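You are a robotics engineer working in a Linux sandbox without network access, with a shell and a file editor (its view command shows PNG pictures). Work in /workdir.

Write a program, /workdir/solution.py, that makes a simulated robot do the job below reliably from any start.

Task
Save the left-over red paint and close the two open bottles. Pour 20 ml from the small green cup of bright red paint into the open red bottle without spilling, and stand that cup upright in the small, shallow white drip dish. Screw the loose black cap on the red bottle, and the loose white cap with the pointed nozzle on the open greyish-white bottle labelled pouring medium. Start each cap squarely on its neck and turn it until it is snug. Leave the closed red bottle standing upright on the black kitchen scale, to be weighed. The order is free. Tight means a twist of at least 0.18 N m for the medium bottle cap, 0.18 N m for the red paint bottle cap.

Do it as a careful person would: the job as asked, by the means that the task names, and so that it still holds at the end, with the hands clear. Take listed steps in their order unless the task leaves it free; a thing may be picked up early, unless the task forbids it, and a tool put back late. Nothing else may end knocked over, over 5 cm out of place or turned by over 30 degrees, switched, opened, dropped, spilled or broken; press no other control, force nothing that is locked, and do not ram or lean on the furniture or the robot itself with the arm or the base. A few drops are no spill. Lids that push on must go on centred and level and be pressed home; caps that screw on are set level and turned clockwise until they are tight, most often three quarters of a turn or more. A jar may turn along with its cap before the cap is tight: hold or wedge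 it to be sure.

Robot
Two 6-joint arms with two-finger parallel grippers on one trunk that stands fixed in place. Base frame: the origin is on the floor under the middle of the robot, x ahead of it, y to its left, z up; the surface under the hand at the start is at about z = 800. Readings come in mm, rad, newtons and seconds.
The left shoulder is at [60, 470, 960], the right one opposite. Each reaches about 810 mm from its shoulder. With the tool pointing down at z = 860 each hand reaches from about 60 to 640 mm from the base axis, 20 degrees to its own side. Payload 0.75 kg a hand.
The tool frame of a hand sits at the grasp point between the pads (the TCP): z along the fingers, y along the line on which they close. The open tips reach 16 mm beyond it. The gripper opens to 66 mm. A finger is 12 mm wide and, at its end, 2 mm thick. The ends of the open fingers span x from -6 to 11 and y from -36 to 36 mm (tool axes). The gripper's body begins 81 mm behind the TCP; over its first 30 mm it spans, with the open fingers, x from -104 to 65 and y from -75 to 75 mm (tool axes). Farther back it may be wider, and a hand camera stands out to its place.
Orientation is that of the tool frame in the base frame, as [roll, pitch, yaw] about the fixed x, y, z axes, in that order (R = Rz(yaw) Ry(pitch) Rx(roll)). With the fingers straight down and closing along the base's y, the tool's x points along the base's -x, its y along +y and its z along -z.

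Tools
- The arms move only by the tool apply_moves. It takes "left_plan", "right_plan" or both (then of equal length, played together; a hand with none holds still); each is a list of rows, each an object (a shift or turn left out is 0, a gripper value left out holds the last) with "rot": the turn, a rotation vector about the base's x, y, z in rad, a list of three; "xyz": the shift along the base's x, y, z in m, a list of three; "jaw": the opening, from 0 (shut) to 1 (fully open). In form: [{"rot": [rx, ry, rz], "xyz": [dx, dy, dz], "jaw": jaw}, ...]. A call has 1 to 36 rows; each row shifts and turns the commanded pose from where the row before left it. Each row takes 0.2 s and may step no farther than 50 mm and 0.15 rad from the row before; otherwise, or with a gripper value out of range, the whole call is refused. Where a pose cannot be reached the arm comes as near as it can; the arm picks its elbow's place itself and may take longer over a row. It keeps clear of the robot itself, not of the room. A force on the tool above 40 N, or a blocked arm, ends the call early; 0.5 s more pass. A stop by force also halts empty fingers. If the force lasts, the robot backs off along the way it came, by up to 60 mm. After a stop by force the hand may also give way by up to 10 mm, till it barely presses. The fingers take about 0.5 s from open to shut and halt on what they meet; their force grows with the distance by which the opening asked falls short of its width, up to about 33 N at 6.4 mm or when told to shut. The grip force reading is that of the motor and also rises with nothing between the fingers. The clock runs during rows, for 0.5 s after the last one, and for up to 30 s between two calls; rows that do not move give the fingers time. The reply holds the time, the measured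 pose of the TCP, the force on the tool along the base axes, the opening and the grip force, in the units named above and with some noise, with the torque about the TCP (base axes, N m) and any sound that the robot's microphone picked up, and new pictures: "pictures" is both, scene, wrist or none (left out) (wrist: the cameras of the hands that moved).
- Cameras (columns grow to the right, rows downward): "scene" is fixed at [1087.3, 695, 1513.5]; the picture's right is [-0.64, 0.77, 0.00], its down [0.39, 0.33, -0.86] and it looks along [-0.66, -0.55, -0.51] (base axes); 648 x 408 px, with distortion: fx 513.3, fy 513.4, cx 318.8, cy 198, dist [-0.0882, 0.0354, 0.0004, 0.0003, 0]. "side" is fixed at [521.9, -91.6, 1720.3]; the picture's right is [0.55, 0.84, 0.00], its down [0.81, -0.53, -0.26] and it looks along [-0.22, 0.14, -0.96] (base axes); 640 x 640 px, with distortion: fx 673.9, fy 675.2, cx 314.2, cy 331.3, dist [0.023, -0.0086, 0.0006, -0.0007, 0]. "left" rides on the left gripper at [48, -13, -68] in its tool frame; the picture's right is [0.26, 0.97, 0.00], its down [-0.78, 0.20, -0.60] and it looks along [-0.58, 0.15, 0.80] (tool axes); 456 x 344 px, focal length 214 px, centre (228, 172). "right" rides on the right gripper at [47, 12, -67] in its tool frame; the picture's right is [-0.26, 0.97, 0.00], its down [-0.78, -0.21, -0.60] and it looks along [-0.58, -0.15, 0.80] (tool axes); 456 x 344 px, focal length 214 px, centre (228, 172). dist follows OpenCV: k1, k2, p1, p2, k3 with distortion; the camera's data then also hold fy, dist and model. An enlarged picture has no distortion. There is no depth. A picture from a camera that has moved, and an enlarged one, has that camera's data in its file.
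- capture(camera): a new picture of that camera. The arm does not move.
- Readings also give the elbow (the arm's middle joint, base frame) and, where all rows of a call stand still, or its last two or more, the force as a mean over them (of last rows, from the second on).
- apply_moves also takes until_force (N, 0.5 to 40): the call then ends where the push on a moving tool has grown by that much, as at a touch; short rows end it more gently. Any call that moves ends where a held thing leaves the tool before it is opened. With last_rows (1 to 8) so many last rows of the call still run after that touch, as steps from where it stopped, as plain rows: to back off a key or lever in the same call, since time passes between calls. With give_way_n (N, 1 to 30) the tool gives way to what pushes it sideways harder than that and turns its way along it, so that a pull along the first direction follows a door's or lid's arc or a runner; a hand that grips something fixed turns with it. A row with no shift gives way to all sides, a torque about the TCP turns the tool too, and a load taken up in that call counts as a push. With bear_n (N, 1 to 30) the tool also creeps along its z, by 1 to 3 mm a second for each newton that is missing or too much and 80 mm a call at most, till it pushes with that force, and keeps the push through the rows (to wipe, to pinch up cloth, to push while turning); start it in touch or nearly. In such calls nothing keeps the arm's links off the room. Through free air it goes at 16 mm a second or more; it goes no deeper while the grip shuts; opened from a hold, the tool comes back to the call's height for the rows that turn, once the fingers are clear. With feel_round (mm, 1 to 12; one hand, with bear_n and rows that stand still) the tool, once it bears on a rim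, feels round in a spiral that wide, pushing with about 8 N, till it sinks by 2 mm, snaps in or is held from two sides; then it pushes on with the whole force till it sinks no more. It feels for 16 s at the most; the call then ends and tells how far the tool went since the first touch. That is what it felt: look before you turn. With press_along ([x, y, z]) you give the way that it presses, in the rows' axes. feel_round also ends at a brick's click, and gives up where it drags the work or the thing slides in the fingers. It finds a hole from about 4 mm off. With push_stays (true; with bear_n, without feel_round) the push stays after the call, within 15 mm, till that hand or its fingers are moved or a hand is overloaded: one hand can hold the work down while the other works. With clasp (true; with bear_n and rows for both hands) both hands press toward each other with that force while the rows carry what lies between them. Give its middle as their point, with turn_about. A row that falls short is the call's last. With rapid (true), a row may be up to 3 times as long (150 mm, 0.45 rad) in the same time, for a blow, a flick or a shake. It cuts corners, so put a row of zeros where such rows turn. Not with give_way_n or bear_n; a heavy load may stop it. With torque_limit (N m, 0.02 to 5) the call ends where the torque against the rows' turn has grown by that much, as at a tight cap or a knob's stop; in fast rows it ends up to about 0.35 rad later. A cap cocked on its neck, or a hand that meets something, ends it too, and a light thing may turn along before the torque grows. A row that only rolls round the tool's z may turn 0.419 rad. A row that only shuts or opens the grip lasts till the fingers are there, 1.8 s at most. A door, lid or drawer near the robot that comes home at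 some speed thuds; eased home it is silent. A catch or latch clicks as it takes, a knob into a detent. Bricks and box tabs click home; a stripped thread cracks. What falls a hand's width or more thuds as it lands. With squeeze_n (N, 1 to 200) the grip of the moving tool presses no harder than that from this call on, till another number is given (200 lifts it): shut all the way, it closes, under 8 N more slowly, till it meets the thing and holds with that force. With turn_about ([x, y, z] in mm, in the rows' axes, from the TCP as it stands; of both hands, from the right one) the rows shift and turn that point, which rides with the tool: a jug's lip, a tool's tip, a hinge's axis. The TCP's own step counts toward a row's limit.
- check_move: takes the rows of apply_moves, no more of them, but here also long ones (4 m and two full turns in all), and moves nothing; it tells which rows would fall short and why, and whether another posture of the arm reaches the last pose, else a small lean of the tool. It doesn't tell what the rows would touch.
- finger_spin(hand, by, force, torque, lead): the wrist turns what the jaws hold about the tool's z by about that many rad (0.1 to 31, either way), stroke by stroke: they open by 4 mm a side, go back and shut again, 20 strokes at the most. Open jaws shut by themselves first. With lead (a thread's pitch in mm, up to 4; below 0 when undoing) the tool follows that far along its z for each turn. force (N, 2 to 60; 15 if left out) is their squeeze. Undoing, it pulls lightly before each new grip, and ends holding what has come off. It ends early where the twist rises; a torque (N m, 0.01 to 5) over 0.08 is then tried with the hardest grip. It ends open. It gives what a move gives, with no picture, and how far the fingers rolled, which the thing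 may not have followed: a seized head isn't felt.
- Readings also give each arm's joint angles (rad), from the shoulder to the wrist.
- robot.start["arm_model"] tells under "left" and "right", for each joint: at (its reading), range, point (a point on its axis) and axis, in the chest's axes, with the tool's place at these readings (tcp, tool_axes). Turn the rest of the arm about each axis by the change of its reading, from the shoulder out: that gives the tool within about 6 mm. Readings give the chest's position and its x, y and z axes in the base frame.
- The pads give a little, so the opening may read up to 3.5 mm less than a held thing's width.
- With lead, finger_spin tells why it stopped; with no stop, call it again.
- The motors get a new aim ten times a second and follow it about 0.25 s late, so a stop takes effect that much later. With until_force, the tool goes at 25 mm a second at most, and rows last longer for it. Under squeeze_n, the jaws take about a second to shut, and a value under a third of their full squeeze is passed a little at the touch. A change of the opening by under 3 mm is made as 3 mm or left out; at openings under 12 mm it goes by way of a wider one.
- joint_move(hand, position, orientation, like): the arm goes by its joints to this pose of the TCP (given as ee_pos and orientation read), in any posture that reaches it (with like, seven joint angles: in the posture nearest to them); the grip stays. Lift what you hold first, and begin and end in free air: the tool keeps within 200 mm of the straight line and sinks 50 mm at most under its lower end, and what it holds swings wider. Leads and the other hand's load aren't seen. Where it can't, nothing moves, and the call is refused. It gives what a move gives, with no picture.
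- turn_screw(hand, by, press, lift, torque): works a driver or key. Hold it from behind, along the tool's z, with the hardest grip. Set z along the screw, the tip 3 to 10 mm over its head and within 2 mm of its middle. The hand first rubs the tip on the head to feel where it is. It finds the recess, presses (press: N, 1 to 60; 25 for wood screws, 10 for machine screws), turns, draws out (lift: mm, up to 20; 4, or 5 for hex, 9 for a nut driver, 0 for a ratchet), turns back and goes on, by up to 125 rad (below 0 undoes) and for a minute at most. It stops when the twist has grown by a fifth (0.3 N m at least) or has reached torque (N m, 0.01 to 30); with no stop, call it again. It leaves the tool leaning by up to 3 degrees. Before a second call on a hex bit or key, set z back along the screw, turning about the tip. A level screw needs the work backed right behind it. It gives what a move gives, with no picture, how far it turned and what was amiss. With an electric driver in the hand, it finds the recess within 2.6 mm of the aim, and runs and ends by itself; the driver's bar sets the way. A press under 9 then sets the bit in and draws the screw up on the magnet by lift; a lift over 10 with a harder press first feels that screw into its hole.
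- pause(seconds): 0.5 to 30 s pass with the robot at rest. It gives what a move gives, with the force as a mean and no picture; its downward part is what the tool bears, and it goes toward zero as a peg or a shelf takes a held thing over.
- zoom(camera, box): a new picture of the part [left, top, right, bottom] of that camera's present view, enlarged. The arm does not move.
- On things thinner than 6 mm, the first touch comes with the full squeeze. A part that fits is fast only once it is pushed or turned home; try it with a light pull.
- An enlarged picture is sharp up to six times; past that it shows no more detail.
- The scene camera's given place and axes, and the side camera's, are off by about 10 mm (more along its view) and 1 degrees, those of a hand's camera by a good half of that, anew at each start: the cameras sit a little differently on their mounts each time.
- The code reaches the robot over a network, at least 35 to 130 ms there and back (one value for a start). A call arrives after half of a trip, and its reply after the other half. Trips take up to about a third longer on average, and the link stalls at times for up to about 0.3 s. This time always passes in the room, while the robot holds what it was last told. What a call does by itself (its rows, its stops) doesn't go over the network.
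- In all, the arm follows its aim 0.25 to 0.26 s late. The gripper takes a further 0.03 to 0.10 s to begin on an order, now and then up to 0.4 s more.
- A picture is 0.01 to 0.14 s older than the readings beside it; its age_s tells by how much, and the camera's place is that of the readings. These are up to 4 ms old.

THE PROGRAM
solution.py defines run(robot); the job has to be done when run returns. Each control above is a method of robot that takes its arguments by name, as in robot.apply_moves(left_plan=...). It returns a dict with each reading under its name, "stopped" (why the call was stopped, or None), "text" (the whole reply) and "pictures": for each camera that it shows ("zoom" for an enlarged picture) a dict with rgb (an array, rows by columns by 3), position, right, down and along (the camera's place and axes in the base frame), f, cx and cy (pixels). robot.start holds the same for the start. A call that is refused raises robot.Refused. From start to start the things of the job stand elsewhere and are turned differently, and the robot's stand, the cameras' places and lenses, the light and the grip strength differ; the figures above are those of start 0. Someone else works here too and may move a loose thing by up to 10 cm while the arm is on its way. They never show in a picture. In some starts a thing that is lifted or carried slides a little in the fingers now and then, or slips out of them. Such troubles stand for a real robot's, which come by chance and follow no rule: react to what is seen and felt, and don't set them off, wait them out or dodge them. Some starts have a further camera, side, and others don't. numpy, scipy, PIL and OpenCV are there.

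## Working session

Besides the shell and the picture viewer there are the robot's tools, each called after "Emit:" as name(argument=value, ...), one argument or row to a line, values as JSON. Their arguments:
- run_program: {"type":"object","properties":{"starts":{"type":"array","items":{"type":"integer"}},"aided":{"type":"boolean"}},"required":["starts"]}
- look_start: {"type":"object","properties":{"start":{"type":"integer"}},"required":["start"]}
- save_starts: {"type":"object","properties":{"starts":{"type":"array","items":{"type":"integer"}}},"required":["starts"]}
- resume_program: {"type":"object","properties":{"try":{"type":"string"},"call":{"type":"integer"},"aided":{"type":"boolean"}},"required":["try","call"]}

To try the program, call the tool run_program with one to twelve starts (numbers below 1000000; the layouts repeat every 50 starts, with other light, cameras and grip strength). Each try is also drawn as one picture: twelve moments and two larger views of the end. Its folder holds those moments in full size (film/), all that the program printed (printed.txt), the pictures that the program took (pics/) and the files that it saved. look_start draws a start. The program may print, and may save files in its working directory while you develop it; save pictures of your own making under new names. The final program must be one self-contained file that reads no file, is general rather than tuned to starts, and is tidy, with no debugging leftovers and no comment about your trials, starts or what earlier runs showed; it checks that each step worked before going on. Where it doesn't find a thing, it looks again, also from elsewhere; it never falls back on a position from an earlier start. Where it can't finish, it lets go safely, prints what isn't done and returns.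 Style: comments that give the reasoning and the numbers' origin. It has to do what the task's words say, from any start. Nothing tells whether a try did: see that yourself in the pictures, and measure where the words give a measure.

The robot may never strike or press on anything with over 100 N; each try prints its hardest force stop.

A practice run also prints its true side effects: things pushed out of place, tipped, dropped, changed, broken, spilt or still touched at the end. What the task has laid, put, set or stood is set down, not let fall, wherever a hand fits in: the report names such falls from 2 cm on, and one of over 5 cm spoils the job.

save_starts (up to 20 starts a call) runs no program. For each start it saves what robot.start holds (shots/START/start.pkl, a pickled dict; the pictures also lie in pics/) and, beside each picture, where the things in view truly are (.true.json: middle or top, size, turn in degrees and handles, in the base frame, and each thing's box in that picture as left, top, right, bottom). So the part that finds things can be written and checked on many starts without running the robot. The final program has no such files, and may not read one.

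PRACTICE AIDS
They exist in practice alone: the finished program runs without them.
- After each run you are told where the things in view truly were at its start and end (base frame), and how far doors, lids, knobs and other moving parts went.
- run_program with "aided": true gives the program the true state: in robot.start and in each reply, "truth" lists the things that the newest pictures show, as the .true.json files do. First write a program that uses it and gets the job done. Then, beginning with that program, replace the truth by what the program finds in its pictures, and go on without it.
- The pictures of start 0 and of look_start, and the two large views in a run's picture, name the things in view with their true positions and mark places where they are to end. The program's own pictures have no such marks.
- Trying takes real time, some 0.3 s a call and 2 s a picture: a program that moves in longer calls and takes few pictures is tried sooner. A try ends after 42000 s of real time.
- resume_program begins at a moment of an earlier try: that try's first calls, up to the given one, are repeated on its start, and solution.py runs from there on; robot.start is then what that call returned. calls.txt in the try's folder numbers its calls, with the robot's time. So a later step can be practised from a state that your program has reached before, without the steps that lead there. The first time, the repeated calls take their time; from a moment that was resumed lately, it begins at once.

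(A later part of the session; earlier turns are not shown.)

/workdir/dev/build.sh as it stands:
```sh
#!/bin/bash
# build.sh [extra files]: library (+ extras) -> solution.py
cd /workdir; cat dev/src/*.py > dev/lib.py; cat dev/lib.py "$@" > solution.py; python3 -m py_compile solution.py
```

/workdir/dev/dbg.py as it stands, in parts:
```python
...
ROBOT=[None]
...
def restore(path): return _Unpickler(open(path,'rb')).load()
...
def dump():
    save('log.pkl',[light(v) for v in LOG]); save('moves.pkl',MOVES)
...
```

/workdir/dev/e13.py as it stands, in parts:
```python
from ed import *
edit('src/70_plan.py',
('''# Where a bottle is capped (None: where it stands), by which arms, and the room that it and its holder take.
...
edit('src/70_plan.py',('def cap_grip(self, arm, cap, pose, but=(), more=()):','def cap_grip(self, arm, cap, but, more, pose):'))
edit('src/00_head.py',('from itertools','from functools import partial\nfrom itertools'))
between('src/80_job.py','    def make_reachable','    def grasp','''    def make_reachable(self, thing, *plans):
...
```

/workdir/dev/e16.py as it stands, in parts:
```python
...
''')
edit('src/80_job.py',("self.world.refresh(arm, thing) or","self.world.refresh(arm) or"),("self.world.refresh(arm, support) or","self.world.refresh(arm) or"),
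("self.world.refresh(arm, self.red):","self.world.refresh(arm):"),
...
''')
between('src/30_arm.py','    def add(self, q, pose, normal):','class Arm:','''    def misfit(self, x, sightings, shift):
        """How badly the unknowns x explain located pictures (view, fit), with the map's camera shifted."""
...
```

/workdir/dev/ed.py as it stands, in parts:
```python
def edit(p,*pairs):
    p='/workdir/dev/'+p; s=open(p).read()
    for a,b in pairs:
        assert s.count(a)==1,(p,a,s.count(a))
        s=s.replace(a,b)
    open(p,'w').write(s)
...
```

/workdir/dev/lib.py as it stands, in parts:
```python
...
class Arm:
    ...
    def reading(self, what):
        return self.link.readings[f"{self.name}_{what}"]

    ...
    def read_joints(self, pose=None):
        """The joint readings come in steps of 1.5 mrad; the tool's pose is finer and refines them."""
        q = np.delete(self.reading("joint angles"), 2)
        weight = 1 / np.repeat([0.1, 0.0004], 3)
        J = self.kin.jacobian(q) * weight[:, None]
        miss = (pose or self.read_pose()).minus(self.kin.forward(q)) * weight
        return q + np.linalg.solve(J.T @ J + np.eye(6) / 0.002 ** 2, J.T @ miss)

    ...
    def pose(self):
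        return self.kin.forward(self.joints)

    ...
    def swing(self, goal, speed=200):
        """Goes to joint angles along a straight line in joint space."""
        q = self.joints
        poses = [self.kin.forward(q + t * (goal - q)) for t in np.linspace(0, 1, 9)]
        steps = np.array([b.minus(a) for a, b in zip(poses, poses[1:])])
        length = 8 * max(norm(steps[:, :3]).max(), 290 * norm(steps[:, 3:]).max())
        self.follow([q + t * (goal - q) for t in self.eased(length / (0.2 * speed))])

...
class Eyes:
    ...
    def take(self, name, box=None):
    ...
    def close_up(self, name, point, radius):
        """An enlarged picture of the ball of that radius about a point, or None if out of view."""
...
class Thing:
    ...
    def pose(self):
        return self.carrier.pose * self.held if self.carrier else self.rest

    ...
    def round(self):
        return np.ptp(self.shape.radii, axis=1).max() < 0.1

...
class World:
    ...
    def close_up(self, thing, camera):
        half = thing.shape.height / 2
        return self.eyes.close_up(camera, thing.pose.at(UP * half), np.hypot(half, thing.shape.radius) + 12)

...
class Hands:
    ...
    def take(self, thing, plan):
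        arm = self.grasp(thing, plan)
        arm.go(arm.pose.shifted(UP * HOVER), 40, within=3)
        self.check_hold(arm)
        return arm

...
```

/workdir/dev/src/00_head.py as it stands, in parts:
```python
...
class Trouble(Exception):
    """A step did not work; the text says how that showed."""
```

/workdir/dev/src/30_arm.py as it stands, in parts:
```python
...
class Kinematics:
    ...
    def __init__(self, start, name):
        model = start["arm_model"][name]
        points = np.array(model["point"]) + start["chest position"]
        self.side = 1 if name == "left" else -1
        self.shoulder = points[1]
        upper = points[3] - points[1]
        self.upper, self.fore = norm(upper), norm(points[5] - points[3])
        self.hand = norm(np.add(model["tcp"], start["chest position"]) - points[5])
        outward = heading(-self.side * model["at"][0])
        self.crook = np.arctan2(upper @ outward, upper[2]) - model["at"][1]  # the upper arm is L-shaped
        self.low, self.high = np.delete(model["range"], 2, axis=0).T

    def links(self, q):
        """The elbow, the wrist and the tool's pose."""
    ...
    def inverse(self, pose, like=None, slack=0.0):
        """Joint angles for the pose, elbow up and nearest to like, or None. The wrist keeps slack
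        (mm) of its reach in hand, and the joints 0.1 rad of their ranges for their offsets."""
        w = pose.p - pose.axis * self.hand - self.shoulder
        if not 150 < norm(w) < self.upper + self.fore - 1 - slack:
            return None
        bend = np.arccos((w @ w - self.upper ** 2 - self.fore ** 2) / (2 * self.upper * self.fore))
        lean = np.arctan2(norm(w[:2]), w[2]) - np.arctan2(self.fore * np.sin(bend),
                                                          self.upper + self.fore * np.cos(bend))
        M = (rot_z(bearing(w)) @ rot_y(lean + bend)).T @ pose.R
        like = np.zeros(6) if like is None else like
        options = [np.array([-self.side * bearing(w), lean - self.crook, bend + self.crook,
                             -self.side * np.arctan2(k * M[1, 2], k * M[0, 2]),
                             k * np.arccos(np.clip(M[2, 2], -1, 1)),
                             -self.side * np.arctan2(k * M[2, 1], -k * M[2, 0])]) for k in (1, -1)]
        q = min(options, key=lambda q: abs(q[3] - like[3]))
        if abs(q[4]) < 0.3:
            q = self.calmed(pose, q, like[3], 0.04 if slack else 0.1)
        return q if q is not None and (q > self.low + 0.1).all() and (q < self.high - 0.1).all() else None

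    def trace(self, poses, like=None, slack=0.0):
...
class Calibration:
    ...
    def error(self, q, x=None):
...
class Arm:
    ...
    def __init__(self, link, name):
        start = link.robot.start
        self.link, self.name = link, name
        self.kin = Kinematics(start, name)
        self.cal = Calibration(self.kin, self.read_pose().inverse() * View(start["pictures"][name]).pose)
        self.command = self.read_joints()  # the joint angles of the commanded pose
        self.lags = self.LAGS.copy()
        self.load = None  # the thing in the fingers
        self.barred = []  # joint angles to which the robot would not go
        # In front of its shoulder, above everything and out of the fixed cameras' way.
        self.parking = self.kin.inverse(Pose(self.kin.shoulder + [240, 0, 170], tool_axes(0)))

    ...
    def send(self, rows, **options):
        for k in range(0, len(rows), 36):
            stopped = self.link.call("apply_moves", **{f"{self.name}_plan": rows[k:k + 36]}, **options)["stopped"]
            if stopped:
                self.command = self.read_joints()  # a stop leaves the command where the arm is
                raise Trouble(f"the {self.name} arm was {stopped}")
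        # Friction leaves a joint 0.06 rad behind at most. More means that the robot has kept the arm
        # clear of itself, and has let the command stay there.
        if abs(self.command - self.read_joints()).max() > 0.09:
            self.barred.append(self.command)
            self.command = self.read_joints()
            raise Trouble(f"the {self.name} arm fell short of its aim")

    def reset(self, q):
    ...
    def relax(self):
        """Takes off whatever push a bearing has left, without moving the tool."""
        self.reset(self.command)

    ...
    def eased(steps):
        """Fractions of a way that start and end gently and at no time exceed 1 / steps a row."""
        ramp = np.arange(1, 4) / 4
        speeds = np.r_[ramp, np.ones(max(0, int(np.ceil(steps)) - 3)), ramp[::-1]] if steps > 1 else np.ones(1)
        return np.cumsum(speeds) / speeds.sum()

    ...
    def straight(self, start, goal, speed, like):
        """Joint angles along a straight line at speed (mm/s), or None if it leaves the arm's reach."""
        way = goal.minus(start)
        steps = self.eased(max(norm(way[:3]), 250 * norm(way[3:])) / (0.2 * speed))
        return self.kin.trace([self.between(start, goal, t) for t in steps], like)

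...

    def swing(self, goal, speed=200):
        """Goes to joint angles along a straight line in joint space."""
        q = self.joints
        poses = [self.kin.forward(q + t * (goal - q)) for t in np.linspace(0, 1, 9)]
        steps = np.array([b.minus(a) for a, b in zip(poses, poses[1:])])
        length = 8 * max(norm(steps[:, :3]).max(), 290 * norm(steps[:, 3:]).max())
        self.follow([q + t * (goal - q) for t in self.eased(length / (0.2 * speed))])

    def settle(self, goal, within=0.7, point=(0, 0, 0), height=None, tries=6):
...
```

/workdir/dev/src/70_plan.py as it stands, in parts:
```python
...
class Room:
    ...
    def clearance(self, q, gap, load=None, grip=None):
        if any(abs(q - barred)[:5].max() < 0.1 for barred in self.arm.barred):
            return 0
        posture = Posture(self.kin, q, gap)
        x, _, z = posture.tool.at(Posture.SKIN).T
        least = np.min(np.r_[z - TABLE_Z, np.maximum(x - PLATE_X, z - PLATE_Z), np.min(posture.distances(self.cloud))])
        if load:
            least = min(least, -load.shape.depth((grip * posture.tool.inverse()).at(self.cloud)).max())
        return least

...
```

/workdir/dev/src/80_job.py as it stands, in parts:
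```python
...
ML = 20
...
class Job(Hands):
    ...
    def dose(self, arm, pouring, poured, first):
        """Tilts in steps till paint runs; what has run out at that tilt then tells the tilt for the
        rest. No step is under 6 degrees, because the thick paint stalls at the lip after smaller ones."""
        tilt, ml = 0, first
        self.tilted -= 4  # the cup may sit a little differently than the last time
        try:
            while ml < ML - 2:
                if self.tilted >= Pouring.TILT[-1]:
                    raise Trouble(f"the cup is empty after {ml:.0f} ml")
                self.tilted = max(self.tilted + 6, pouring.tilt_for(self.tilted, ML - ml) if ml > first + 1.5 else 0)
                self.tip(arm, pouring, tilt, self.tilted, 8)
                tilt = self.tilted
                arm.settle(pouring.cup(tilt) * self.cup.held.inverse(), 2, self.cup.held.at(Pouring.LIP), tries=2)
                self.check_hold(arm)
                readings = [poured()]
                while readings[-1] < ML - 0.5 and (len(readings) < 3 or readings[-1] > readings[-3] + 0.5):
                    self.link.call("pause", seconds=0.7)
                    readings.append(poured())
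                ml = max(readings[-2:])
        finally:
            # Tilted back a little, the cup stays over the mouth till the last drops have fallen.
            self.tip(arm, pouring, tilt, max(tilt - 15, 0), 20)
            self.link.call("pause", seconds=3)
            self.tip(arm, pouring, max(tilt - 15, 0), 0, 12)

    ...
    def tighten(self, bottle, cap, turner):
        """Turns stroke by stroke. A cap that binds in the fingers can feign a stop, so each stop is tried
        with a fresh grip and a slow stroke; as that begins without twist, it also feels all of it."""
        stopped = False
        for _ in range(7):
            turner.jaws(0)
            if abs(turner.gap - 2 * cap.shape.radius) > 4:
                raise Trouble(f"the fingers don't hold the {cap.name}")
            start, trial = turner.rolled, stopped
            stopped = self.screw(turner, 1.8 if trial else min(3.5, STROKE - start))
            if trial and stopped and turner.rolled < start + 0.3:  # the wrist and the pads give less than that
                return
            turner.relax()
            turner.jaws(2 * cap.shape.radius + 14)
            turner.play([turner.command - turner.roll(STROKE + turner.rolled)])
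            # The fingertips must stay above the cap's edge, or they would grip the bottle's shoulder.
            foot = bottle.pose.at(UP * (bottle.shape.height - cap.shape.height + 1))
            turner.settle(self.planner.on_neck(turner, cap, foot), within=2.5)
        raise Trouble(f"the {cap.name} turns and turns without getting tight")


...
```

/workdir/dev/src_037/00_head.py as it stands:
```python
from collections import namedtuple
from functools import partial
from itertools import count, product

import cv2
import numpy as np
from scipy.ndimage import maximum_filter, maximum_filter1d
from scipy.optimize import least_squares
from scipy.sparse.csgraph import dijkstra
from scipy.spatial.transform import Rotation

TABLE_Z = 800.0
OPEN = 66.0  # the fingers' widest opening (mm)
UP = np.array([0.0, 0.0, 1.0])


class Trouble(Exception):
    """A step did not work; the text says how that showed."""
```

Emit:
resume_program(
  try="038_start70",
  call=297,
  aided=true,
)

```text
start 70: the program ran to its end; ended at 503 s after 27 calls; force stops 0; side effects: none; picture: runs/039_start70/film.png
truly, at the start (base frame, mm): red paint cup middle [402.0, 170.0, 827.0], turned -63.0 degrees; red paint bottle middle [290.0, -37.0, 874.0], turned 86.0 degrees; shallow drip dish middle [584.0, 181.0, 806.0], turned 152.0 degrees; pouring medium bottle middle [479.0, -75.0, 880.0], turned -53.0 degrees; kitchen scale pan top [398.0, 350.0, 818.0], turned -90.0 degrees; medium bottle cap middle [370.0, -150.0, 823.0], turned -90.0 degrees; red paint bottle cap middle [360.0, -40.0, 808.0], turned -90.0 degrees; kitchen scale tare button middle [294.0, 295.0, 819.0], slid to -0.0 (shut 0.0, open 2.0); kitchen scale middle [380.0, 350.0, 809.0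], turned -90.0 degrees
truly, at the end (base frame, mm): red paint cup middle [583.0, 181.0, 831.0], turned -180.0 degrees; red paint bottle middle [278.0, 41.0, 874.0], turned 88.0 degrees; shallow drip dish middle [584.0, 181.0, 806.0], turned 151.0 degrees; pouring medium bottle middle [479.0, -75.0, 880.0], turned -53.0 degrees; kitchen scale pan top [398.0, 350.0, 818.0], turned -90.0 degrees; red paint bottle cap middle [278.0, 41.0, 944.0], turned -53.0 degrees; kitchen scale tare button middle [294.0, 295.0, 819.0], slid to -0.0 (shut 0.0, open 2.0); medium bottle cap middle [370.0, -150.0, 823.0], turned -90.0 degrees; kitchen scale middle [380.0, 350.0, 809.0], turned -90.0 degrees; small empty cup middle [300.0, -560.0, 827.0], turned -90.0 degrees; airbrush middle [610.0, -41.0, 806.0], turned 82.0 degrees; airbrush trigger middle [643.0, -34.0, 807.0], slid to -0.0 (shut 0.0, open 4.0); yellow paint bottle cap middle [340.0, -830.0, 944.0], turned -89.0 degrees; turquoise paint bottle cap middle [450.0, -830.0, 944.0], turned -68.0 degrees; air hose middle [591.0, -515.0, 804.0]; yellow paint bottle middle [340.0, -830.0, 874.0], turned -89.0 degrees
truly, parts that move: kitchen scale tare button slides from 0 (shut) to 2 (open) mm: -0 at the start, -0 to -0 on the way, -0 at the end; turntable turns from 0 (shut) to 360 (open) degrees: -0 at the start, -0 to -0 on the way, -0 at the end; airbrush trigger slides from 0 (shut) to 4 (open) mm: -0 at the start, -0 to -0 on the way, -0 at the end
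held [279.0, 30.0, 877.0] 8 [276.7  35.6 888.7] 51.7 [0.4, 0.5, 0.4]
open [278.0, 41.0, 874.0] 0 [276.6  35.7 888.6] 65.5 [1.4, -1.6, 1.2]
0.15 [278.0, 41.0, 874.0] 0 [276.8  42.5 885. ] 65.5 [4.9, -8.6, -5.6]
0.3 [278.0, 41.0, 874.0] 0 [276.2  52.5 881.8] 65.5 [7.0, -10.0, -13.0]
0.5 [278.0, 41.0, 874.0] 0 [275.   65.1 886.4] 65.5 [6.5, -9.6, -13.1]
0.75 [278.0, 41.0, 874.0] 0 [274.6  79.4 891.9] 65.5 [7.2, -10.5, -11.9]
1 [278.0, 41.0, 874.0] 0 [271.6  93.2 895.2] 65.5 [6.8, -8.8, -12.7]
```

```bash
cd /workdir; cat > dev/x.py <<'E'

def run(robot):
    ROBOT[0]=robot
    job,k,CALLS[0]=restore('/workdir/runs/038_start70/state_3.pkl'); job.link.readings.update(robot.start); JOB[0]=job
    M={m['call']:m for m in restore('/workdir/runs/038_start70/moves.pkl')}
    arm=job.arms['right']; arm.command=M[295]['cmd']; arm.lags=M[296]['lags']
    print(arm.lags)
    def show(tag):
        job.eyes.close_up('side',np.array([278,30,930.]),110); job.eyes.close_up('scene',np.array([278,30,930.]),110)
        t=TRUTH.get('red paint bottle'); print(tag,t['centre'],t['tilt'],arm.pose.p.round(1),(arm.command-arm.read_joints()).round(3),arm.reading('wrist_force'))
    show('drawn back')
    follow=arm.follow
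    def pieces(path):
        for i in range(0,12,2): follow(path[i:i+2],rest=0); show(i+2)
    arm.follow=pieces
    arm.swing(arm.parking)
    dump()
E
dev/build.sh dev/dbg.py dev/x.py
```

```text
(no output)
```

Emit:
resume_program(
  try="038_start70",
  call=295,
  aided=true,
)

```text
start 70: the program ran to its end; ended at 493 s after 20 calls; force stops 0; side effects: bottle red is still touched; picture: runs/040_start70/film.png
truly, at the start (base frame, mm): red paint cup middle [402.0, 170.0, 827.0], turned -63.0 degrees; red paint bottle middle [290.0, -37.0, 874.0], turned 86.0 degrees; shallow drip dish middle [584.0, 181.0, 806.0], turned 152.0 degrees; pouring medium bottle middle [479.0, -75.0, 880.0], turned -53.0 degrees; kitchen scale pan top [398.0, 350.0, 818.0], turned -90.0 degrees; medium bottle cap middle [370.0, -150.0, 823.0], turned -90.0 degrees; red paint bottle cap middle [360.0, -40.0, 808.0], turned -90.0 degrees; kitchen scale tare button middle [294.0, 295.0, 819.0], slid to -0.0 (shut 0.0, open 2.0); kitchen scale middle [380.0, 350.0, 809.0], turned -90.0 degrees
truly, at the end (base frame, mm): red paint cup middle [583.0, 181.0, 831.0], turned -180.0 degrees; red paint bottle middle [279.0, 30.0, 877.0], turned 88.0 degrees; shallow drip dish middle [584.0, 181.0, 806.0], turned 151.0 degrees; pouring medium bottle middle [479.0, -75.0, 880.0], turned -53.0 degrees; kitchen scale pan top [398.0, 350.0, 818.0], turned -90.0 degrees; red paint bottle cap middle [280.0, 20.0, 946.0], turned -53.0 degrees; medium bottle cap middle [370.0, -150.0, 823.0], turned -90.0 degrees; kitchen scale tare button middle [294.0, 295.0, 819.0], slid to -0.0 (shut 0.0, open 2.0); kitchen scale middle [380.0, 350.0, 809.0],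 turned -90.0 degrees; airbrush middle [610.0, -41.0, 806.0], turned 82.0 degrees; airbrush trigger middle [643.0, -34.0, 807.0], slid to -0.0 (shut 0.0, open 4.0); painting spatula middle [724.0, -275.0, 807.0], turned -9.0 degrees
truly, parts that move: kitchen scale tare button slides from 0 (shut) to 2 (open) mm: -0 at the start, -0 to -0 on the way, -0 at the end; turntable turns from 0 (shut) to 360 (open) degrees: -0 at the start, -0 to -0 on the way, -0 at the end; airbrush trigger slides from 0 (shut) to 4 (open) mm: -0 at the start, -0 to -0 on the way, -0 at the end
[[-0.    0.01 -0.02 -0.    0.   -0.  ]
 [ 0.   -0.   -0.01  0.    0.02  0.  ]]
drawn back [279.0, 30.0, 877.0] 8 [277.   26.8 990.7] [-0.   -0.01 -0.04 -0.    0.02 -0.  ] [-10.3, -24.4, -8.5]
2 [279.0, 30.0, 877.0] 8 [290.2  13.5 992.3] [-0.   -0.06  0.   -0.    0.    0.01] [12.5, 26.8, 4.4]
4 [279.0, 30.0, 877.0] 8 [ 314.9  -17.5 1015.8] [-0.01 -0.05 -0.01 -0.   -0.    0.01] [14.4, 24.8, 7.8]
6 [279.0, 30.0, 877.0] 8 [ 345.9  -53.8 1033. ] [ 0.   -0.05 -0.01 -0.01  0.01  0.01] [12.9, 20.7, 4.7]
8 [279.0, 30.0, 877.0] 8 [ 365.1  -92.3 1049.6] [ 0.   -0.04 -0.02 -0.01  0.01  0.01] [13.3, 17.2, 6.3]
10 [279.0, 30.0, 877.0] 8 [ 382.5 -132.7 1065.6] [ 0.   -0.04 -0.01 -0.01  0.01  0.01] [14.6, 15.1, 5.9]
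12 [279.0, 30.0, 877.0] 8 [ 391.5 -177.3 1078.9] [ 0.   -0.04 -0.01 -0.01  0.01  0.  ] [15.1, 14.1, 7.9]
```

```bash
cd /workdir; cat > dev/x.py <<'E'

def run(robot):
    ROBOT[0]=robot
    job,k,CALLS[0]=restore('/workdir/runs/038_start70/state_3.pkl'); job.link.readings.update(robot.start); JOB[0]=job
    job.eyes.close_up('side',np.array([278,30,930.]),110); job.eyes.close_up('scene',np.array([278,30,930.]),110); job.eyes.take('left'); job.eyes.take('right')
    t=TRUTH.get('red paint bottle'); print(t['centre'],t['tilt'],TRUTH['red paint bottle cap']['centre'])
    for arm in job.arms.values(): print(arm.pose.p.round(1),arm.pose.R.T.round(2).tolist(),arm.gap,arm.reading('wrist_force'))
    dump()
E
dev/build.sh dev/dbg.py dev/x.py
```

```text
(no output)
```

Emit:
resume_program(
  try="038_start70",
  call=288,
  aided=true,
)

```text
start 70: the program ran to its end; ended at 469 s after 4 calls; force stops 0; side effects: bottle red is still touched; bottle red/cap is still touched; picture: runs/041_start70/film.png
truly, at the start (base frame, mm): red paint cup middle [402.0, 170.0, 827.0], turned -63.0 degrees; red paint bottle middle [290.0, -37.0, 874.0], turned 86.0 degrees; shallow drip dish middle [584.0, 181.0, 806.0], turned 152.0 degrees; pouring medium bottle middle [479.0, -75.0, 880.0], turned -53.0 degrees; kitchen scale pan top [398.0, 350.0, 818.0], turned -90.0 degrees; medium bottle cap middle [370.0, -150.0, 823.0], turned -90.0 degrees; red paint bottle cap middle [360.0, -40.0, 808.0], turned -90.0 degrees; kitchen scale tare button middle [294.0, 295.0, 819.0], slid to -0.0 (shut 0.0, open 2.0); kitchen scale middle [380.0, 350.0, 809.0], turned -90.0 degrees
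truly, at the end (base frame, mm): red paint cup middle [583.0, 181.0, 831.0], turned -180.0 degrees; red paint bottle middle [278.0, 29.0, 875.0], turned 87.0 degrees; shallow drip dish middle [584.0, 181.0, 806.0], turned 151.0 degrees; pouring medium bottle middle [479.0, -75.0, 880.0], turned -53.0 degrees; kitchen scale pan top [398.0, 350.0, 818.0], turned -90.0 degrees; red paint bottle cap middle [278.0, 29.0, 944.0], turned -53.0 degrees; medium bottle cap middle [370.0, -150.0, 823.0], turned -90.0 degrees; kitchen scale tare button middle [294.0, 295.0, 819.0], slid to -0.0 (shut 0.0, open 2.0); kitchen scale middle [380.0, 350.0, 809.0], turned -90.0 degrees; airbrush middle [610.0, -41.0, 806.0], turned 82.0 degrees; airbrush trigger middle [643.0, -34.0, 807.0], slid to -0.0 (shut 0.0, open 4.0)
truly, parts that move: kitchen scale tare button slides from 0 (shut) to 2 (open) mm: -0 at the start, -0 to -0 on the way, -0 at the end; turntable turns from 0 (shut) to 360 (open) degrees: -0 at the start, -0 to -0 on the way, -0 at the end; airbrush trigger slides from 0 (shut) to 4 (open) mm: -0 at the start, -0 to -0 on the way, -0 at the end
[278.0, 29.0, 875.0] 0 [278.0, 29.0, 944.0]
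[275.9  36.  886.6] [[-0.0, 0.07, -1.0], [0.99, 0.11, 0.0], [0.11, -0.99, -0.07]] 51.7 [-0.6, 0.5, -1.4]
[278.1  27.  951.5] [[-0.61, 0.79, 0.01], [0.79, 0.61, 0.03], [0.02, 0.03, -1.0]] 33.8 [-0.2, 1.3, -1.2]
```

Emit:
resume_program(
  try="038_start70",
  call=292,
  aided=true,
)

```text
start 70: the program ran to its end; ended at 480 s after 4 calls; force stops 0; side effects: bottle red is still touched; bottle red/cap is still touched; picture: runs/042_start70/film.png
truly, at the start (base frame, mm): red paint cup middle [402.0, 170.0, 827.0], turned -63.0 degrees; red paint bottle middle [290.0, -37.0, 874.0], turned 86.0 degrees; shallow drip dish middle [584.0, 181.0, 806.0], turned 152.0 degrees; pouring medium bottle middle [479.0, -75.0, 880.0], turned -53.0 degrees; kitchen scale pan top [398.0, 350.0, 818.0], turned -90.0 degrees; medium bottle cap middle [370.0, -150.0, 823.0], turned -90.0 degrees; red paint bottle cap middle [360.0, -40.0, 808.0], turned -90.0 degrees; kitchen scale tare button middle [294.0, 295.0, 819.0], slid to -0.0 (shut 0.0, open 2.0); kitchen scale middle [380.0, 350.0, 809.0], turned -90.0 degrees
truly, at the end (base frame, mm): red paint cup middle [583.0, 181.0, 831.0], turned -180.0 degrees; red paint bottle middle [278.0, 29.0, 875.0], turned 87.0 degrees; shallow drip dish middle [584.0, 181.0, 806.0], turned 151.0 degrees; pouring medium bottle middle [479.0, -75.0, 880.0], turned -53.0 degrees; kitchen scale pan top [398.0, 350.0, 818.0], turned -90.0 degrees; red paint bottle cap middle [278.0, 29.0, 944.0], turned -53.0 degrees; medium bottle cap middle [370.0, -150.0, 823.0], turned -90.0 degrees; kitchen scale tare button middle [294.0, 295.0, 819.0], slid to -0.0 (shut 0.0, open 2.0); kitchen scale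 middle [380.0, 350.0, 809.0], turned -90.0 degrees; airbrush middle [610.0, -41.0, 806.0], turned 82.0 degrees; airbrush trigger middle [643.0, -34.0, 807.0], slid to -0.0 (shut 0.0, open 4.0)
truly, parts that move: kitchen scale tare button slides from 0 (shut) to 2 (open) mm: -0 at the start, -0 to -0 on the way, -0 at the end; airbrush trigger slides from 0 (shut) to 4 (open) mm: -0 at the start, -0 to -0 on the way, -0 at the end
[278.0, 29.0, 875.0] 0 [278.0, 29.0, 944.0]
[276.   36.  886.6] [[-0.0, 0.07, -1.0], [0.99, 0.11, 0.0], [0.11, -0.99, -0.07]] 51.7 [0.2, 0.4, -0.9]
[279.1  28.4 955.2] [[0.75, 0.66, 0.04], [0.66, -0.75, -0.02], [0.02, 0.04, -1.0]] 34.4 [0.9, 0.4, 0.9]
```

Emit:
resume_program(
  try="038_start70",
  call=294,
  aided=true,
)

```text
start 70: the program ran to its end; ended at 484 s after 4 calls; force stops 0; side effects: bottle red is still touched; picture: runs/043_start70/film.png
truly, at the start (base frame, mm): red paint cup middle [402.0, 170.0, 827.0], turned -63.0 degrees; red paint bottle middle [290.0, -37.0, 874.0], turned 86.0 degrees; shallow drip dish middle [584.0, 181.0, 806.0], turned 152.0 degrees; pouring medium bottle middle [479.0, -75.0, 880.0], turned -53.0 degrees; kitchen scale pan top [398.0, 350.0, 818.0], turned -90.0 degrees; medium bottle cap middle [370.0, -150.0, 823.0], turned -90.0 degrees; red paint bottle cap middle [360.0, -40.0, 808.0], turned -90.0 degrees; kitchen scale tare button middle [294.0, 295.0, 819.0], slid to -0.0 (shut 0.0, open 2.0); kitchen scale middle [380.0, 350.0, 809.0], turned -90.0 degrees
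truly, at the end (base frame, mm): red paint cup middle [583.0, 181.0, 831.0], turned -180.0 degrees; red paint bottle middle [279.0, 30.0, 877.0], turned 89.0 degrees; shallow drip dish middle [584.0, 181.0, 806.0], turned 151.0 degrees; pouring medium bottle middle [479.0, -75.0, 880.0], turned -53.0 degrees; kitchen scale pan top [398.0, 350.0, 818.0], turned -90.0 degrees; red paint bottle cap middle [280.0, 20.0, 946.0], turned -53.0 degrees; medium bottle cap middle [370.0, -150.0, 823.0], turned -90.0 degrees; kitchen scale tare button middle [294.0, 295.0, 819.0], slid to -0.0 (shut 0.0, open 2.0); kitchen scale middle [380.0, 350.0, 809.0], turned -90.0 degrees; airbrush middle [610.0, -41.0, 806.0], turned 82.0 degrees; airbrush trigger middle [643.0, -34.0, 807.0], slid to -0.0 (shut 0.0, open 4.0)
truly, parts that move: kitchen scale tare button slides from 0 (shut) to 2 (open) mm: -0 at the start, -0 to -0 on the way, -0 at the end; airbrush trigger slides from 0 (shut) to 4 (open) mm: -0 at the start, -0 to -0 on the way, -0 at the end
[279.0, 30.0, 877.0] 8 [280.0, 20.0, 946.0]
[276.9  35.5 888.7] [[-0.0, 0.06, -1.0], [0.99, 0.11, 0.0], [0.11, -0.99, -0.06]] 51.7 [0.5, 0.2, -0.2]
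[278.1  28.5 955. ] [[0.78, 0.63, 0.04], [0.63, -0.78, -0.02], [0.02, 0.04, -1.0]] 66.1 [-3.0, -7.3, -1.9]
```

```bash
cd /workdir/dev; python3 - <<'E'
from ed import *
edit('src/00_head.py',('''    """A step did not work; the text says how that showed."""
''','''    """A step did not work; the text says how that showed."""


class Balked(Trouble):
    """Rows give tool poses, which leave the forearm's roll open where the wrist is straight. The robot
    may end a move there that it goes on with when asked again."""
'''))
edit('src/30_arm.py',
('''        self.low, self.high = np.delete(model["range"], 2, axis=0).T
''','''        self.low, self.high = np.delete(model["range"], 2, axis=0).T
        self.barred = []  # joint angles to which the robot would not go
'''),
('''        """Joint angles for the pose, elbow up and nearest to like, or None. The wrist keeps slack
        (mm) of its reach in hand, and the joints 0.1 rad of their ranges for their offsets."""''',
'''        """Joint angles for the pose, elbow up and nearest to like, or None. The joints keep 0.1 rad of
        their ranges for their offsets. Plans also ask for slack: so many mm of the reach to spare."""'''),
('''        return q if q is not None and (q > self.low + 0.1).all() and (q < self.high - 0.1).all() else None
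''','''        if q is None or slack and any(abs(q - barred)[:5].max() < 0.1 for barred in self.barred):
            return None
        return q if (q > self.low + 0.1).all() and (q < self.high - 0.1).all() else None
'''),
('''        self.barred = []  # joint angles to which the robot would not go
        # In front''','''        # In front'''),
('''        # Friction leaves a joint 0.06 rad behind at most. More means that the robot has kept the arm
        # clear of itself, and has let the command stay there.
        if abs(self.command - self.read_joints()).max() > 0.09:
            self.barred.append(self.command)
            self.command = self.read_joints()
            raise Trouble(f"the {self.name} arm fell short of its aim")
''','''        # Friction leaves a joint 0.06 rad behind at most. More means that the robot has not gone on, as
        # when it keeps the arm clear of itself, and has let the command stay there.
        aim, q = self.command, self.read_joints()
        if abs(aim - q).max() > 0.09:
            self.command = q
            if abs(q[4]) < 0.1:
                raise Balked(f"the {self.name} arm balked with its wrist straight")
            self.kin.barred.append(aim + self.cal.error(aim))
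            raise Trouble(f"the {self.name} arm fell short of its aim")
'''),
('''    def swing(self, goal, speed=200):
        """Goes to joint angles along a straight line in joint space."""
''','''    def swing(self, goal, tries=2):
        """Goes to joint angles along a straight line in joint space, at 40 mm or 0.14 rad a row at most."""
'''),
('''        self.follow([q + t * (goal - q) for t in self.eased(length / (0.2 * speed))])
''','''        try:
            self.follow([q + t * (goal - q) for t in self.eased(length / 40)])
        except Balked:
            if tries == 1:
                raise
            self.swing(goal, tries - 1)
'''))
edit('src/70_plan.py',('''        if any(abs(q - barred)[:5].max() < 0.1 for barred in self.arm.barred):
            return 0
''',''))
edit('src/80_job.py',('readings[-1] < ML - 0.5 and','readings[-1] < ML and'),
('''            if trial and stopped and turner.rolled < start + 0.3:  # the wrist and the pads give less than that
                return
            turner.relax()
''','''            tight = trial and stopped and turner.rolled < start + 0.3  # the wrist and the pads give less than that
            turner.relax()
            if tight:
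                return
'''))
E
grep -n "barred\|swing(" src/*.py; cd ..; dev/build.sh dev/dbg.py dev/noside.py
```

```text
src/30_arm.py:23:        self.barred = []  # joint angles to which the robot would not go
src/30_arm.py:59:        if q is None or slack and any(abs(q - barred)[:5].max() < 0.1 for barred in self.barred):
src/30_arm.py:253:            self.kin.barred.append(aim + self.cal.error(aim))
src/30_arm.py:343:    def swing(self, goal, tries=2):
src/30_arm.py:354:            self.swing(goal, tries - 1)
src/40_link.py:93:                arm.swing(q)
src/40_link.py:95:            arm.swing(arm.parking)
src/80_job.py:15:            arm.swing(q)
```

Emit:
run_program(
  starts=[77,78,86,87],
  aided=true,
)

```text
start 77: the program ran to its end; ended at 760 s after 444 calls; force stops 0; side effects: none; picture: runs/044_start77/film.png
truly, at the start (base frame, mm): red paint cup middle [341.0, 45.0, 827.0], turned -48.0 degrees; red paint bottle middle [342.0, -72.0, 874.0], turned -107.0 degrees; shallow drip dish middle [476.0, 36.0, 806.0], turned 157.0 degrees; pouring medium bottle middle [454.0, -238.0, 880.0], turned 98.0 degrees; kitchen scale pan top [398.0, 250.0, 818.0], turned -90.0 degrees; medium bottle cap middle [370.0, -250.0, 823.0], turned -90.0 degrees; turntable middle [400.0, 680.0, 866.0], turned to -0.0 degrees (shut 0.0, open 360.0); red paint bottle cap middle [360.0, -140.0, 808.0], turned -90.0 degrees; turntable base middle [400.0, 680.0, 826.0], turned -90.0 degrees; kitchen scale middle [380.0, 250.0, 809.0], turned -90.0 degrees
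truly, at the end (base frame, mm): red paint cup middle [477.0, 36.0, 831.0], turned 81.0 degrees; red paint bottle middle [400.0, 249.0, 892.0], turned -95.0 degrees; shallow drip dish middle [476.0, 35.0, 806.0], turned 157.0 degrees; pouring medium bottle middle [454.0, -238.0, 880.0], turned 106.0 degrees; kitchen scale pan top [398.0, 250.0, 818.0], turned -90.0 degrees; red paint bottle cap middle [400.0, 249.0, 962.0], turned 153.0 degrees; medium bottle cap middle [454.0, -238.0, 972.0], turned 170.0 degrees; turntable middle [400.0, 680.0, 866.0], turned to -0.0 degrees (shut 0.0, open 360.0); small empty cup middle [300.0, -660.0, 827.0], turned -90.0 degrees; turntable base middle [400.0, 680.0, 826.0], turned -90.0 degrees; kitchen scale middle [380.0, 250.0, 809.0], turned -90.0 degrees; kitchen scale tare button middle [294.0, 195.0, 819.0], slid to -0.0 (shut 0.0, open 2.0); empty pouring cup middle [620.0, 470.0, 842.0], turned -90.0 degrees
truly, parts that move: turntable turns from 0 (shut) to 360 (open) degrees: -0 at the start, -0 to -0 on the way, -0 at the end; kitchen scale tare button slides from 0 (shut) to 2 (open) mm: -0 at the start, -0 to -0 on the way, -0 at the end; airbrush trigger slides from 0 (shut) to 4 (open) mm: -0 at the start, -0 to -0 on the way, -0 at the end
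['scene', 'right', 'left']
20.3 ml poured
time 759.8 calls 444 pics 151 cpu 116

start 78: the program ran to its end; ended at 629 s after 313 calls; force stops 0; side effects: none; picture: runs/044_start78/film.png
truly, at the start (base frame, mm): red paint cup middle [386.0, 94.0, 827.0], turned -177.0 degrees; red paint bottle middle [415.0, 1.0, 874.0], turned 9.0 degrees; shallow drip dish middle [569.0, 168.0, 806.0], turned -67.0 degrees; pouring medium bottle middle [452.0, -183.0, 880.0], turned -7.0 degrees; kitchen scale pan top [398.0, 300.0, 818.0], turned -90.0 degrees; red paint bottle cap middle [360.0, -90.0, 808.0], turned -90.0 degrees; kitchen scale tare button middle [294.0, 245.0, 819.0], slid to -0.0 (shut 0.0, open 2.0); medium bottle cap middle [370.0, -200.0, 823.0], turned -90.0 degrees; kitchen scale middle [380.0, 300.0, 809.0], turned -90.0 degrees
truly, at the end (base frame, mm): red paint cup middle [568.0, 166.0, 831.0], turned 156.0 degrees; red paint bottle middle [400.0, 298.0, 892.0], turned 19.0 degrees; shallow drip dish middle [570.0, 167.0, 806.0], turned -67.0 degrees; pouring medium bottle middle [452.0, -183.0, 880.0], turned -7.0 degrees; kitchen scale pan top [398.0, 300.0, 818.0], turned -90.0 degrees; small empty cup middle [300.0, -610.0, 827.0], turned -90.0 degrees; kitchen scale middle [380.0, 300.0, 809.0], turned -90.0 degrees; kitchen scale tare button middle [294.0, 245.0, 819.0], slid to -0.0 (shut 0.0, open 2.0); turntable middle [400.0, 730.0, 866.0], turned to -0.0 degrees (shut 0.0, open 360.0); turntable base middle [400.0, 730.0, 826.0], turned -90.0 degrees; medium bottle cap middle [370.0, -200.0, 823.0], turned -90.0 degrees; empty pouring cup middle [620.0, 520.0, 842.0], turned -90.0 degrees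; yellow paint bottle cap middle [340.0, -880.0, 944.0], turned -89.0 degrees; air hose middle [591.0, -566.0, 804.0]
truly, parts that move: kitchen scale tare button slides from 0 (shut) to 2 (open) mm: -0 at the start, -0 to -0 on the way, -0 at the end; turntable turns from 0 (shut) to 360 (open) degrees: -0 at the start, -0 to -0 on the way, -0 at the end; airbrush trigger slides from 0 (shut) to 4 (open) mm: -0 at the start, -0 to -0 on the way, -0 at the end
['scene', 'right', 'left']
Trying to pour 20 ml into the red bottle: the red bottle has slipped out of the fingers
21.1 ml poured
Trying to close the red bottle: no hand can get at the black cap as it stands
Trying to close the red bottle: no hand can get at the black cap as it stands
Trying to close the red bottle: no hand can get at the black cap as it stands
Trying to close the red bottle: no hand can get at the black cap as it stands
Trying to close the red bottle: no hand can get at the black cap as it stands
Not done: close the red bottle; stand the red bottle on the scale; close the medium bottle; put the medium bottle back; see that all is still in place
time 628.8 calls 313 pics 136 cpu 159

start 86: the program ran to its end; ended at 400 s after 284 calls; force stops 5, the hardest at 40 N; side effects: cup red is still touched; picture: runs/044_start86/film.png
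truly, at the start (base frame, mm): red paint cup middle [337.0, 118.0, 827.0], turned 149.0 degrees; red paint bottle middle [389.0, 15.0, 874.0], turned 81.0 degrees; shallow drip dish middle [675.0, 132.0, 806.0], turned 25.0 degrees; pouring medium bottle middle [539.0, -128.0, 880.0], turned 100.0 degrees; kitchen scale pan top [448.0, 300.0, 818.0], turned -90.0 degrees; kitchen scale tare button middle [344.0, 245.0, 819.0], slid to -0.0 (shut 0.0, open 2.0); red paint bottle cap middle [410.0, -90.0, 808.0], turned -90.0 degrees; medium bottle cap middle [420.0, -200.0, 823.0], turned -90.0 degrees; kitchen scale middle [430.0, 300.0, 809.0], turned -90.0 degrees
truly, at the end (base frame, mm): red paint cup middle [669.0, 135.0, 855.0], turned 140.0 degrees; red paint bottle middle [452.0, 298.0, 892.0], turned 121.0 degrees; shallow drip dish middle [673.0, 133.0, 806.0], turned 26.0 degrees; pouring medium bottle middle [539.0, -128.0, 880.0], turned 100.0 degrees; kitchen scale pan top [448.0, 300.0, 818.0], turned -90.0 degrees; navy paint cup middle [732.0, 263.0, 827.0], turned -90.0 degrees; rose paint cup middle [811.0, 276.0, 827.0], turned -90.0 degrees; salmon paint cup middle [697.0, 350.0, 827.0], turned -90.0 degrees; airbrush trigger middle [693.0, -84.0, 807.0], slid to -0.0 (shut 0.0, open 4.0); wet painting middle [868.0, 21.0, 826.0], turned -96.0 degrees; airbrush middle [660.0, -91.0, 806.0], turned 82.0 degrees; magenta paint cup middle [824.0, 344.0, 827.0], turned -90.0 degrees; kitchen scale middle [430.0, 300.0, 809.0], turned -90.0 degrees; small empty cup middle [350.0, -610.0, 827.0], turned -90.0 degrees; kitchen scale tare button middle [344.0, 245.0, 819.0], slid to -0.0 (shut 0.0, open 2.0); red paint bottle cap middle [410.0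, -90.0, 808.0], turned -90.0 degrees
truly, parts that move: kitchen scale tare button slides from 0 (shut) to 2 (open) mm: -0 at the start, -0 to -0 on the way, -0 at the end; turntable turns from 0 (shut) to 360 (open) degrees: -0 at the start, -0 to -0 on the way, -0 at the end; airbrush trigger slides from 0 (shut) to 4 (open) mm: -0 at the start, -0 to -0 on the way, -0 at the end
['scene', 'right', 'left']
19.5 ml poured
Trying to stand the cup in the dish: the left arm was stopped in row 4 (left hand): the force on the tool passed its limit at 40 N (the readings are from after the stop); the commanded pose is now the measured one
Trying to stand the cup in the dish: the left arm was stopped in row 3 (left hand): the force on the tool passed its limit at 40 N (the readings are from after the stop); the commanded pose is now the measured one
Trying to stand the cup in the dish: the left arm was stopped in row 3 (left hand): the force on the tool passed its limit at 40 N (the readings are from after the stop); the commanded pose is now the measured one
Trying to stand the cup in the dish: the cup can't be set down there as it is held
Trying to stand the cup in the dish: the left arm was stopped in row 3 (left hand): the force on the tool passed its limit at 40 N (the readings are from after the stop); the commanded pose is now the measured one
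Keeping hold rather than dropping anything: the left arm was stopped in row 3 (left hand): the force on the tool passed its limit at 40 N (the readings are from after the stop); the commanded pose is now the measured one
Not done: stand the cup in the dish; close the red bottle; stand the red bottle on the scale; close the medium bottle; put the medium bottle back; see that all is still in place
time 399.6 calls 284 pics 110 cpu 93

start 87: the program ran to its end; ended at 1004 s after 468 calls; force stops 0; side effects: none; picture: runs/044_start87/film.png
truly, at the start (base frame, mm): red paint cup middle [305.0, 144.0, 827.0], turned 105.0 degrees; red paint bottle middle [443.0, -64.0, 874.0], turned 170.0 degrees; shallow drip dish middle [440.0, 141.0, 806.0], turned -73.0 degrees; pouring medium bottle middle [484.0, -218.0, 880.0], turned -30.0 degrees; kitchen scale pan top [398.0, 300.0, 818.0], turned -90.0 degrees; red paint bottle cap middle [360.0, -90.0, 808.0], turned -90.0 degrees; medium bottle cap middle [370.0, -200.0, 823.0], turned -90.0 degrees; kitchen scale tare button middle [294.0, 245.0, 819.0], slid to -0.0 (shut 0.0, open 2.0); kitchen scale middle [380.0, 300.0, 809.0], turned -90.0 degrees
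truly, at the end (base frame, mm): red paint cup middle [322.0, 106.0, 827.0], turned 13.0 degrees; red paint bottle middle [408.0, 299.0, 892.0], turned -169.0 degrees; shallow drip dish middle [440.0, 141.0, 806.0], turned -73.0 degrees; pouring medium bottle middle [484.0, -218.0, 880.0], turned -30.0 degrees; kitchen scale pan top [398.0, 300.0, 818.0], turned -90.0 degrees; small empty cup middle [300.0, -610.0, 827.0], turned -90.0 degrees; kitchen scale middle [380.0, 300.0, 809.0], turned -90.0 degrees; kitchen scale tare button middle [294.0, 245.0, 819.0], slid to -0.0 (shut 0.0, open 2.0); turntable middle [400.0, 730.0, 866.0], turned to -0.0 degrees (shut 0.0, open 360.0); medium bottle cap middle [370.0, -200.0, 823.0], turned -90.0 degrees; turntable base middle [400.0, 730.0, 826.0], turned -90.0 degrees; empty pouring cup middle [620.0, 520.0, 842.0], turned -90.0 degrees; air hose middle [591.0, -566.0, 804.0]
truly, parts that move: kitchen scale tare button slides from 0 (shut) to 2 (open) mm: -0 at the start, -0 to -0 on the way, -0 at the end; turntable turns from 0 (shut) to 360 (open) degrees: -0 at the start, -0 to -0 on the way, -0 at the end; airbrush trigger slides from 0 (shut) to 4 (open) mm: -0 at the start, -0 to -0 on the way, -0 at the end
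['scene', 'right', 'left']
Trying to pour 20 ml into the red bottle: no camera can read the scale
Trying to pour 20 ml into the red bottle: no camera can read the scale
Trying to pour 20 ml into the red bottle: no camera can read the scale
Trying to pour 20 ml into the red bottle: no camera can read the scale
Trying to pour 20 ml into the red bottle: no camera can read the scale
Not done: pour 20 ml into the red bottle; stand the cup in the dish; close the red bottle; stand the red bottle on the scale; close the medium bottle; put the medium bottle back; see that all is still in place
time 1004.4 calls 468 pics 221 cpu 307
```

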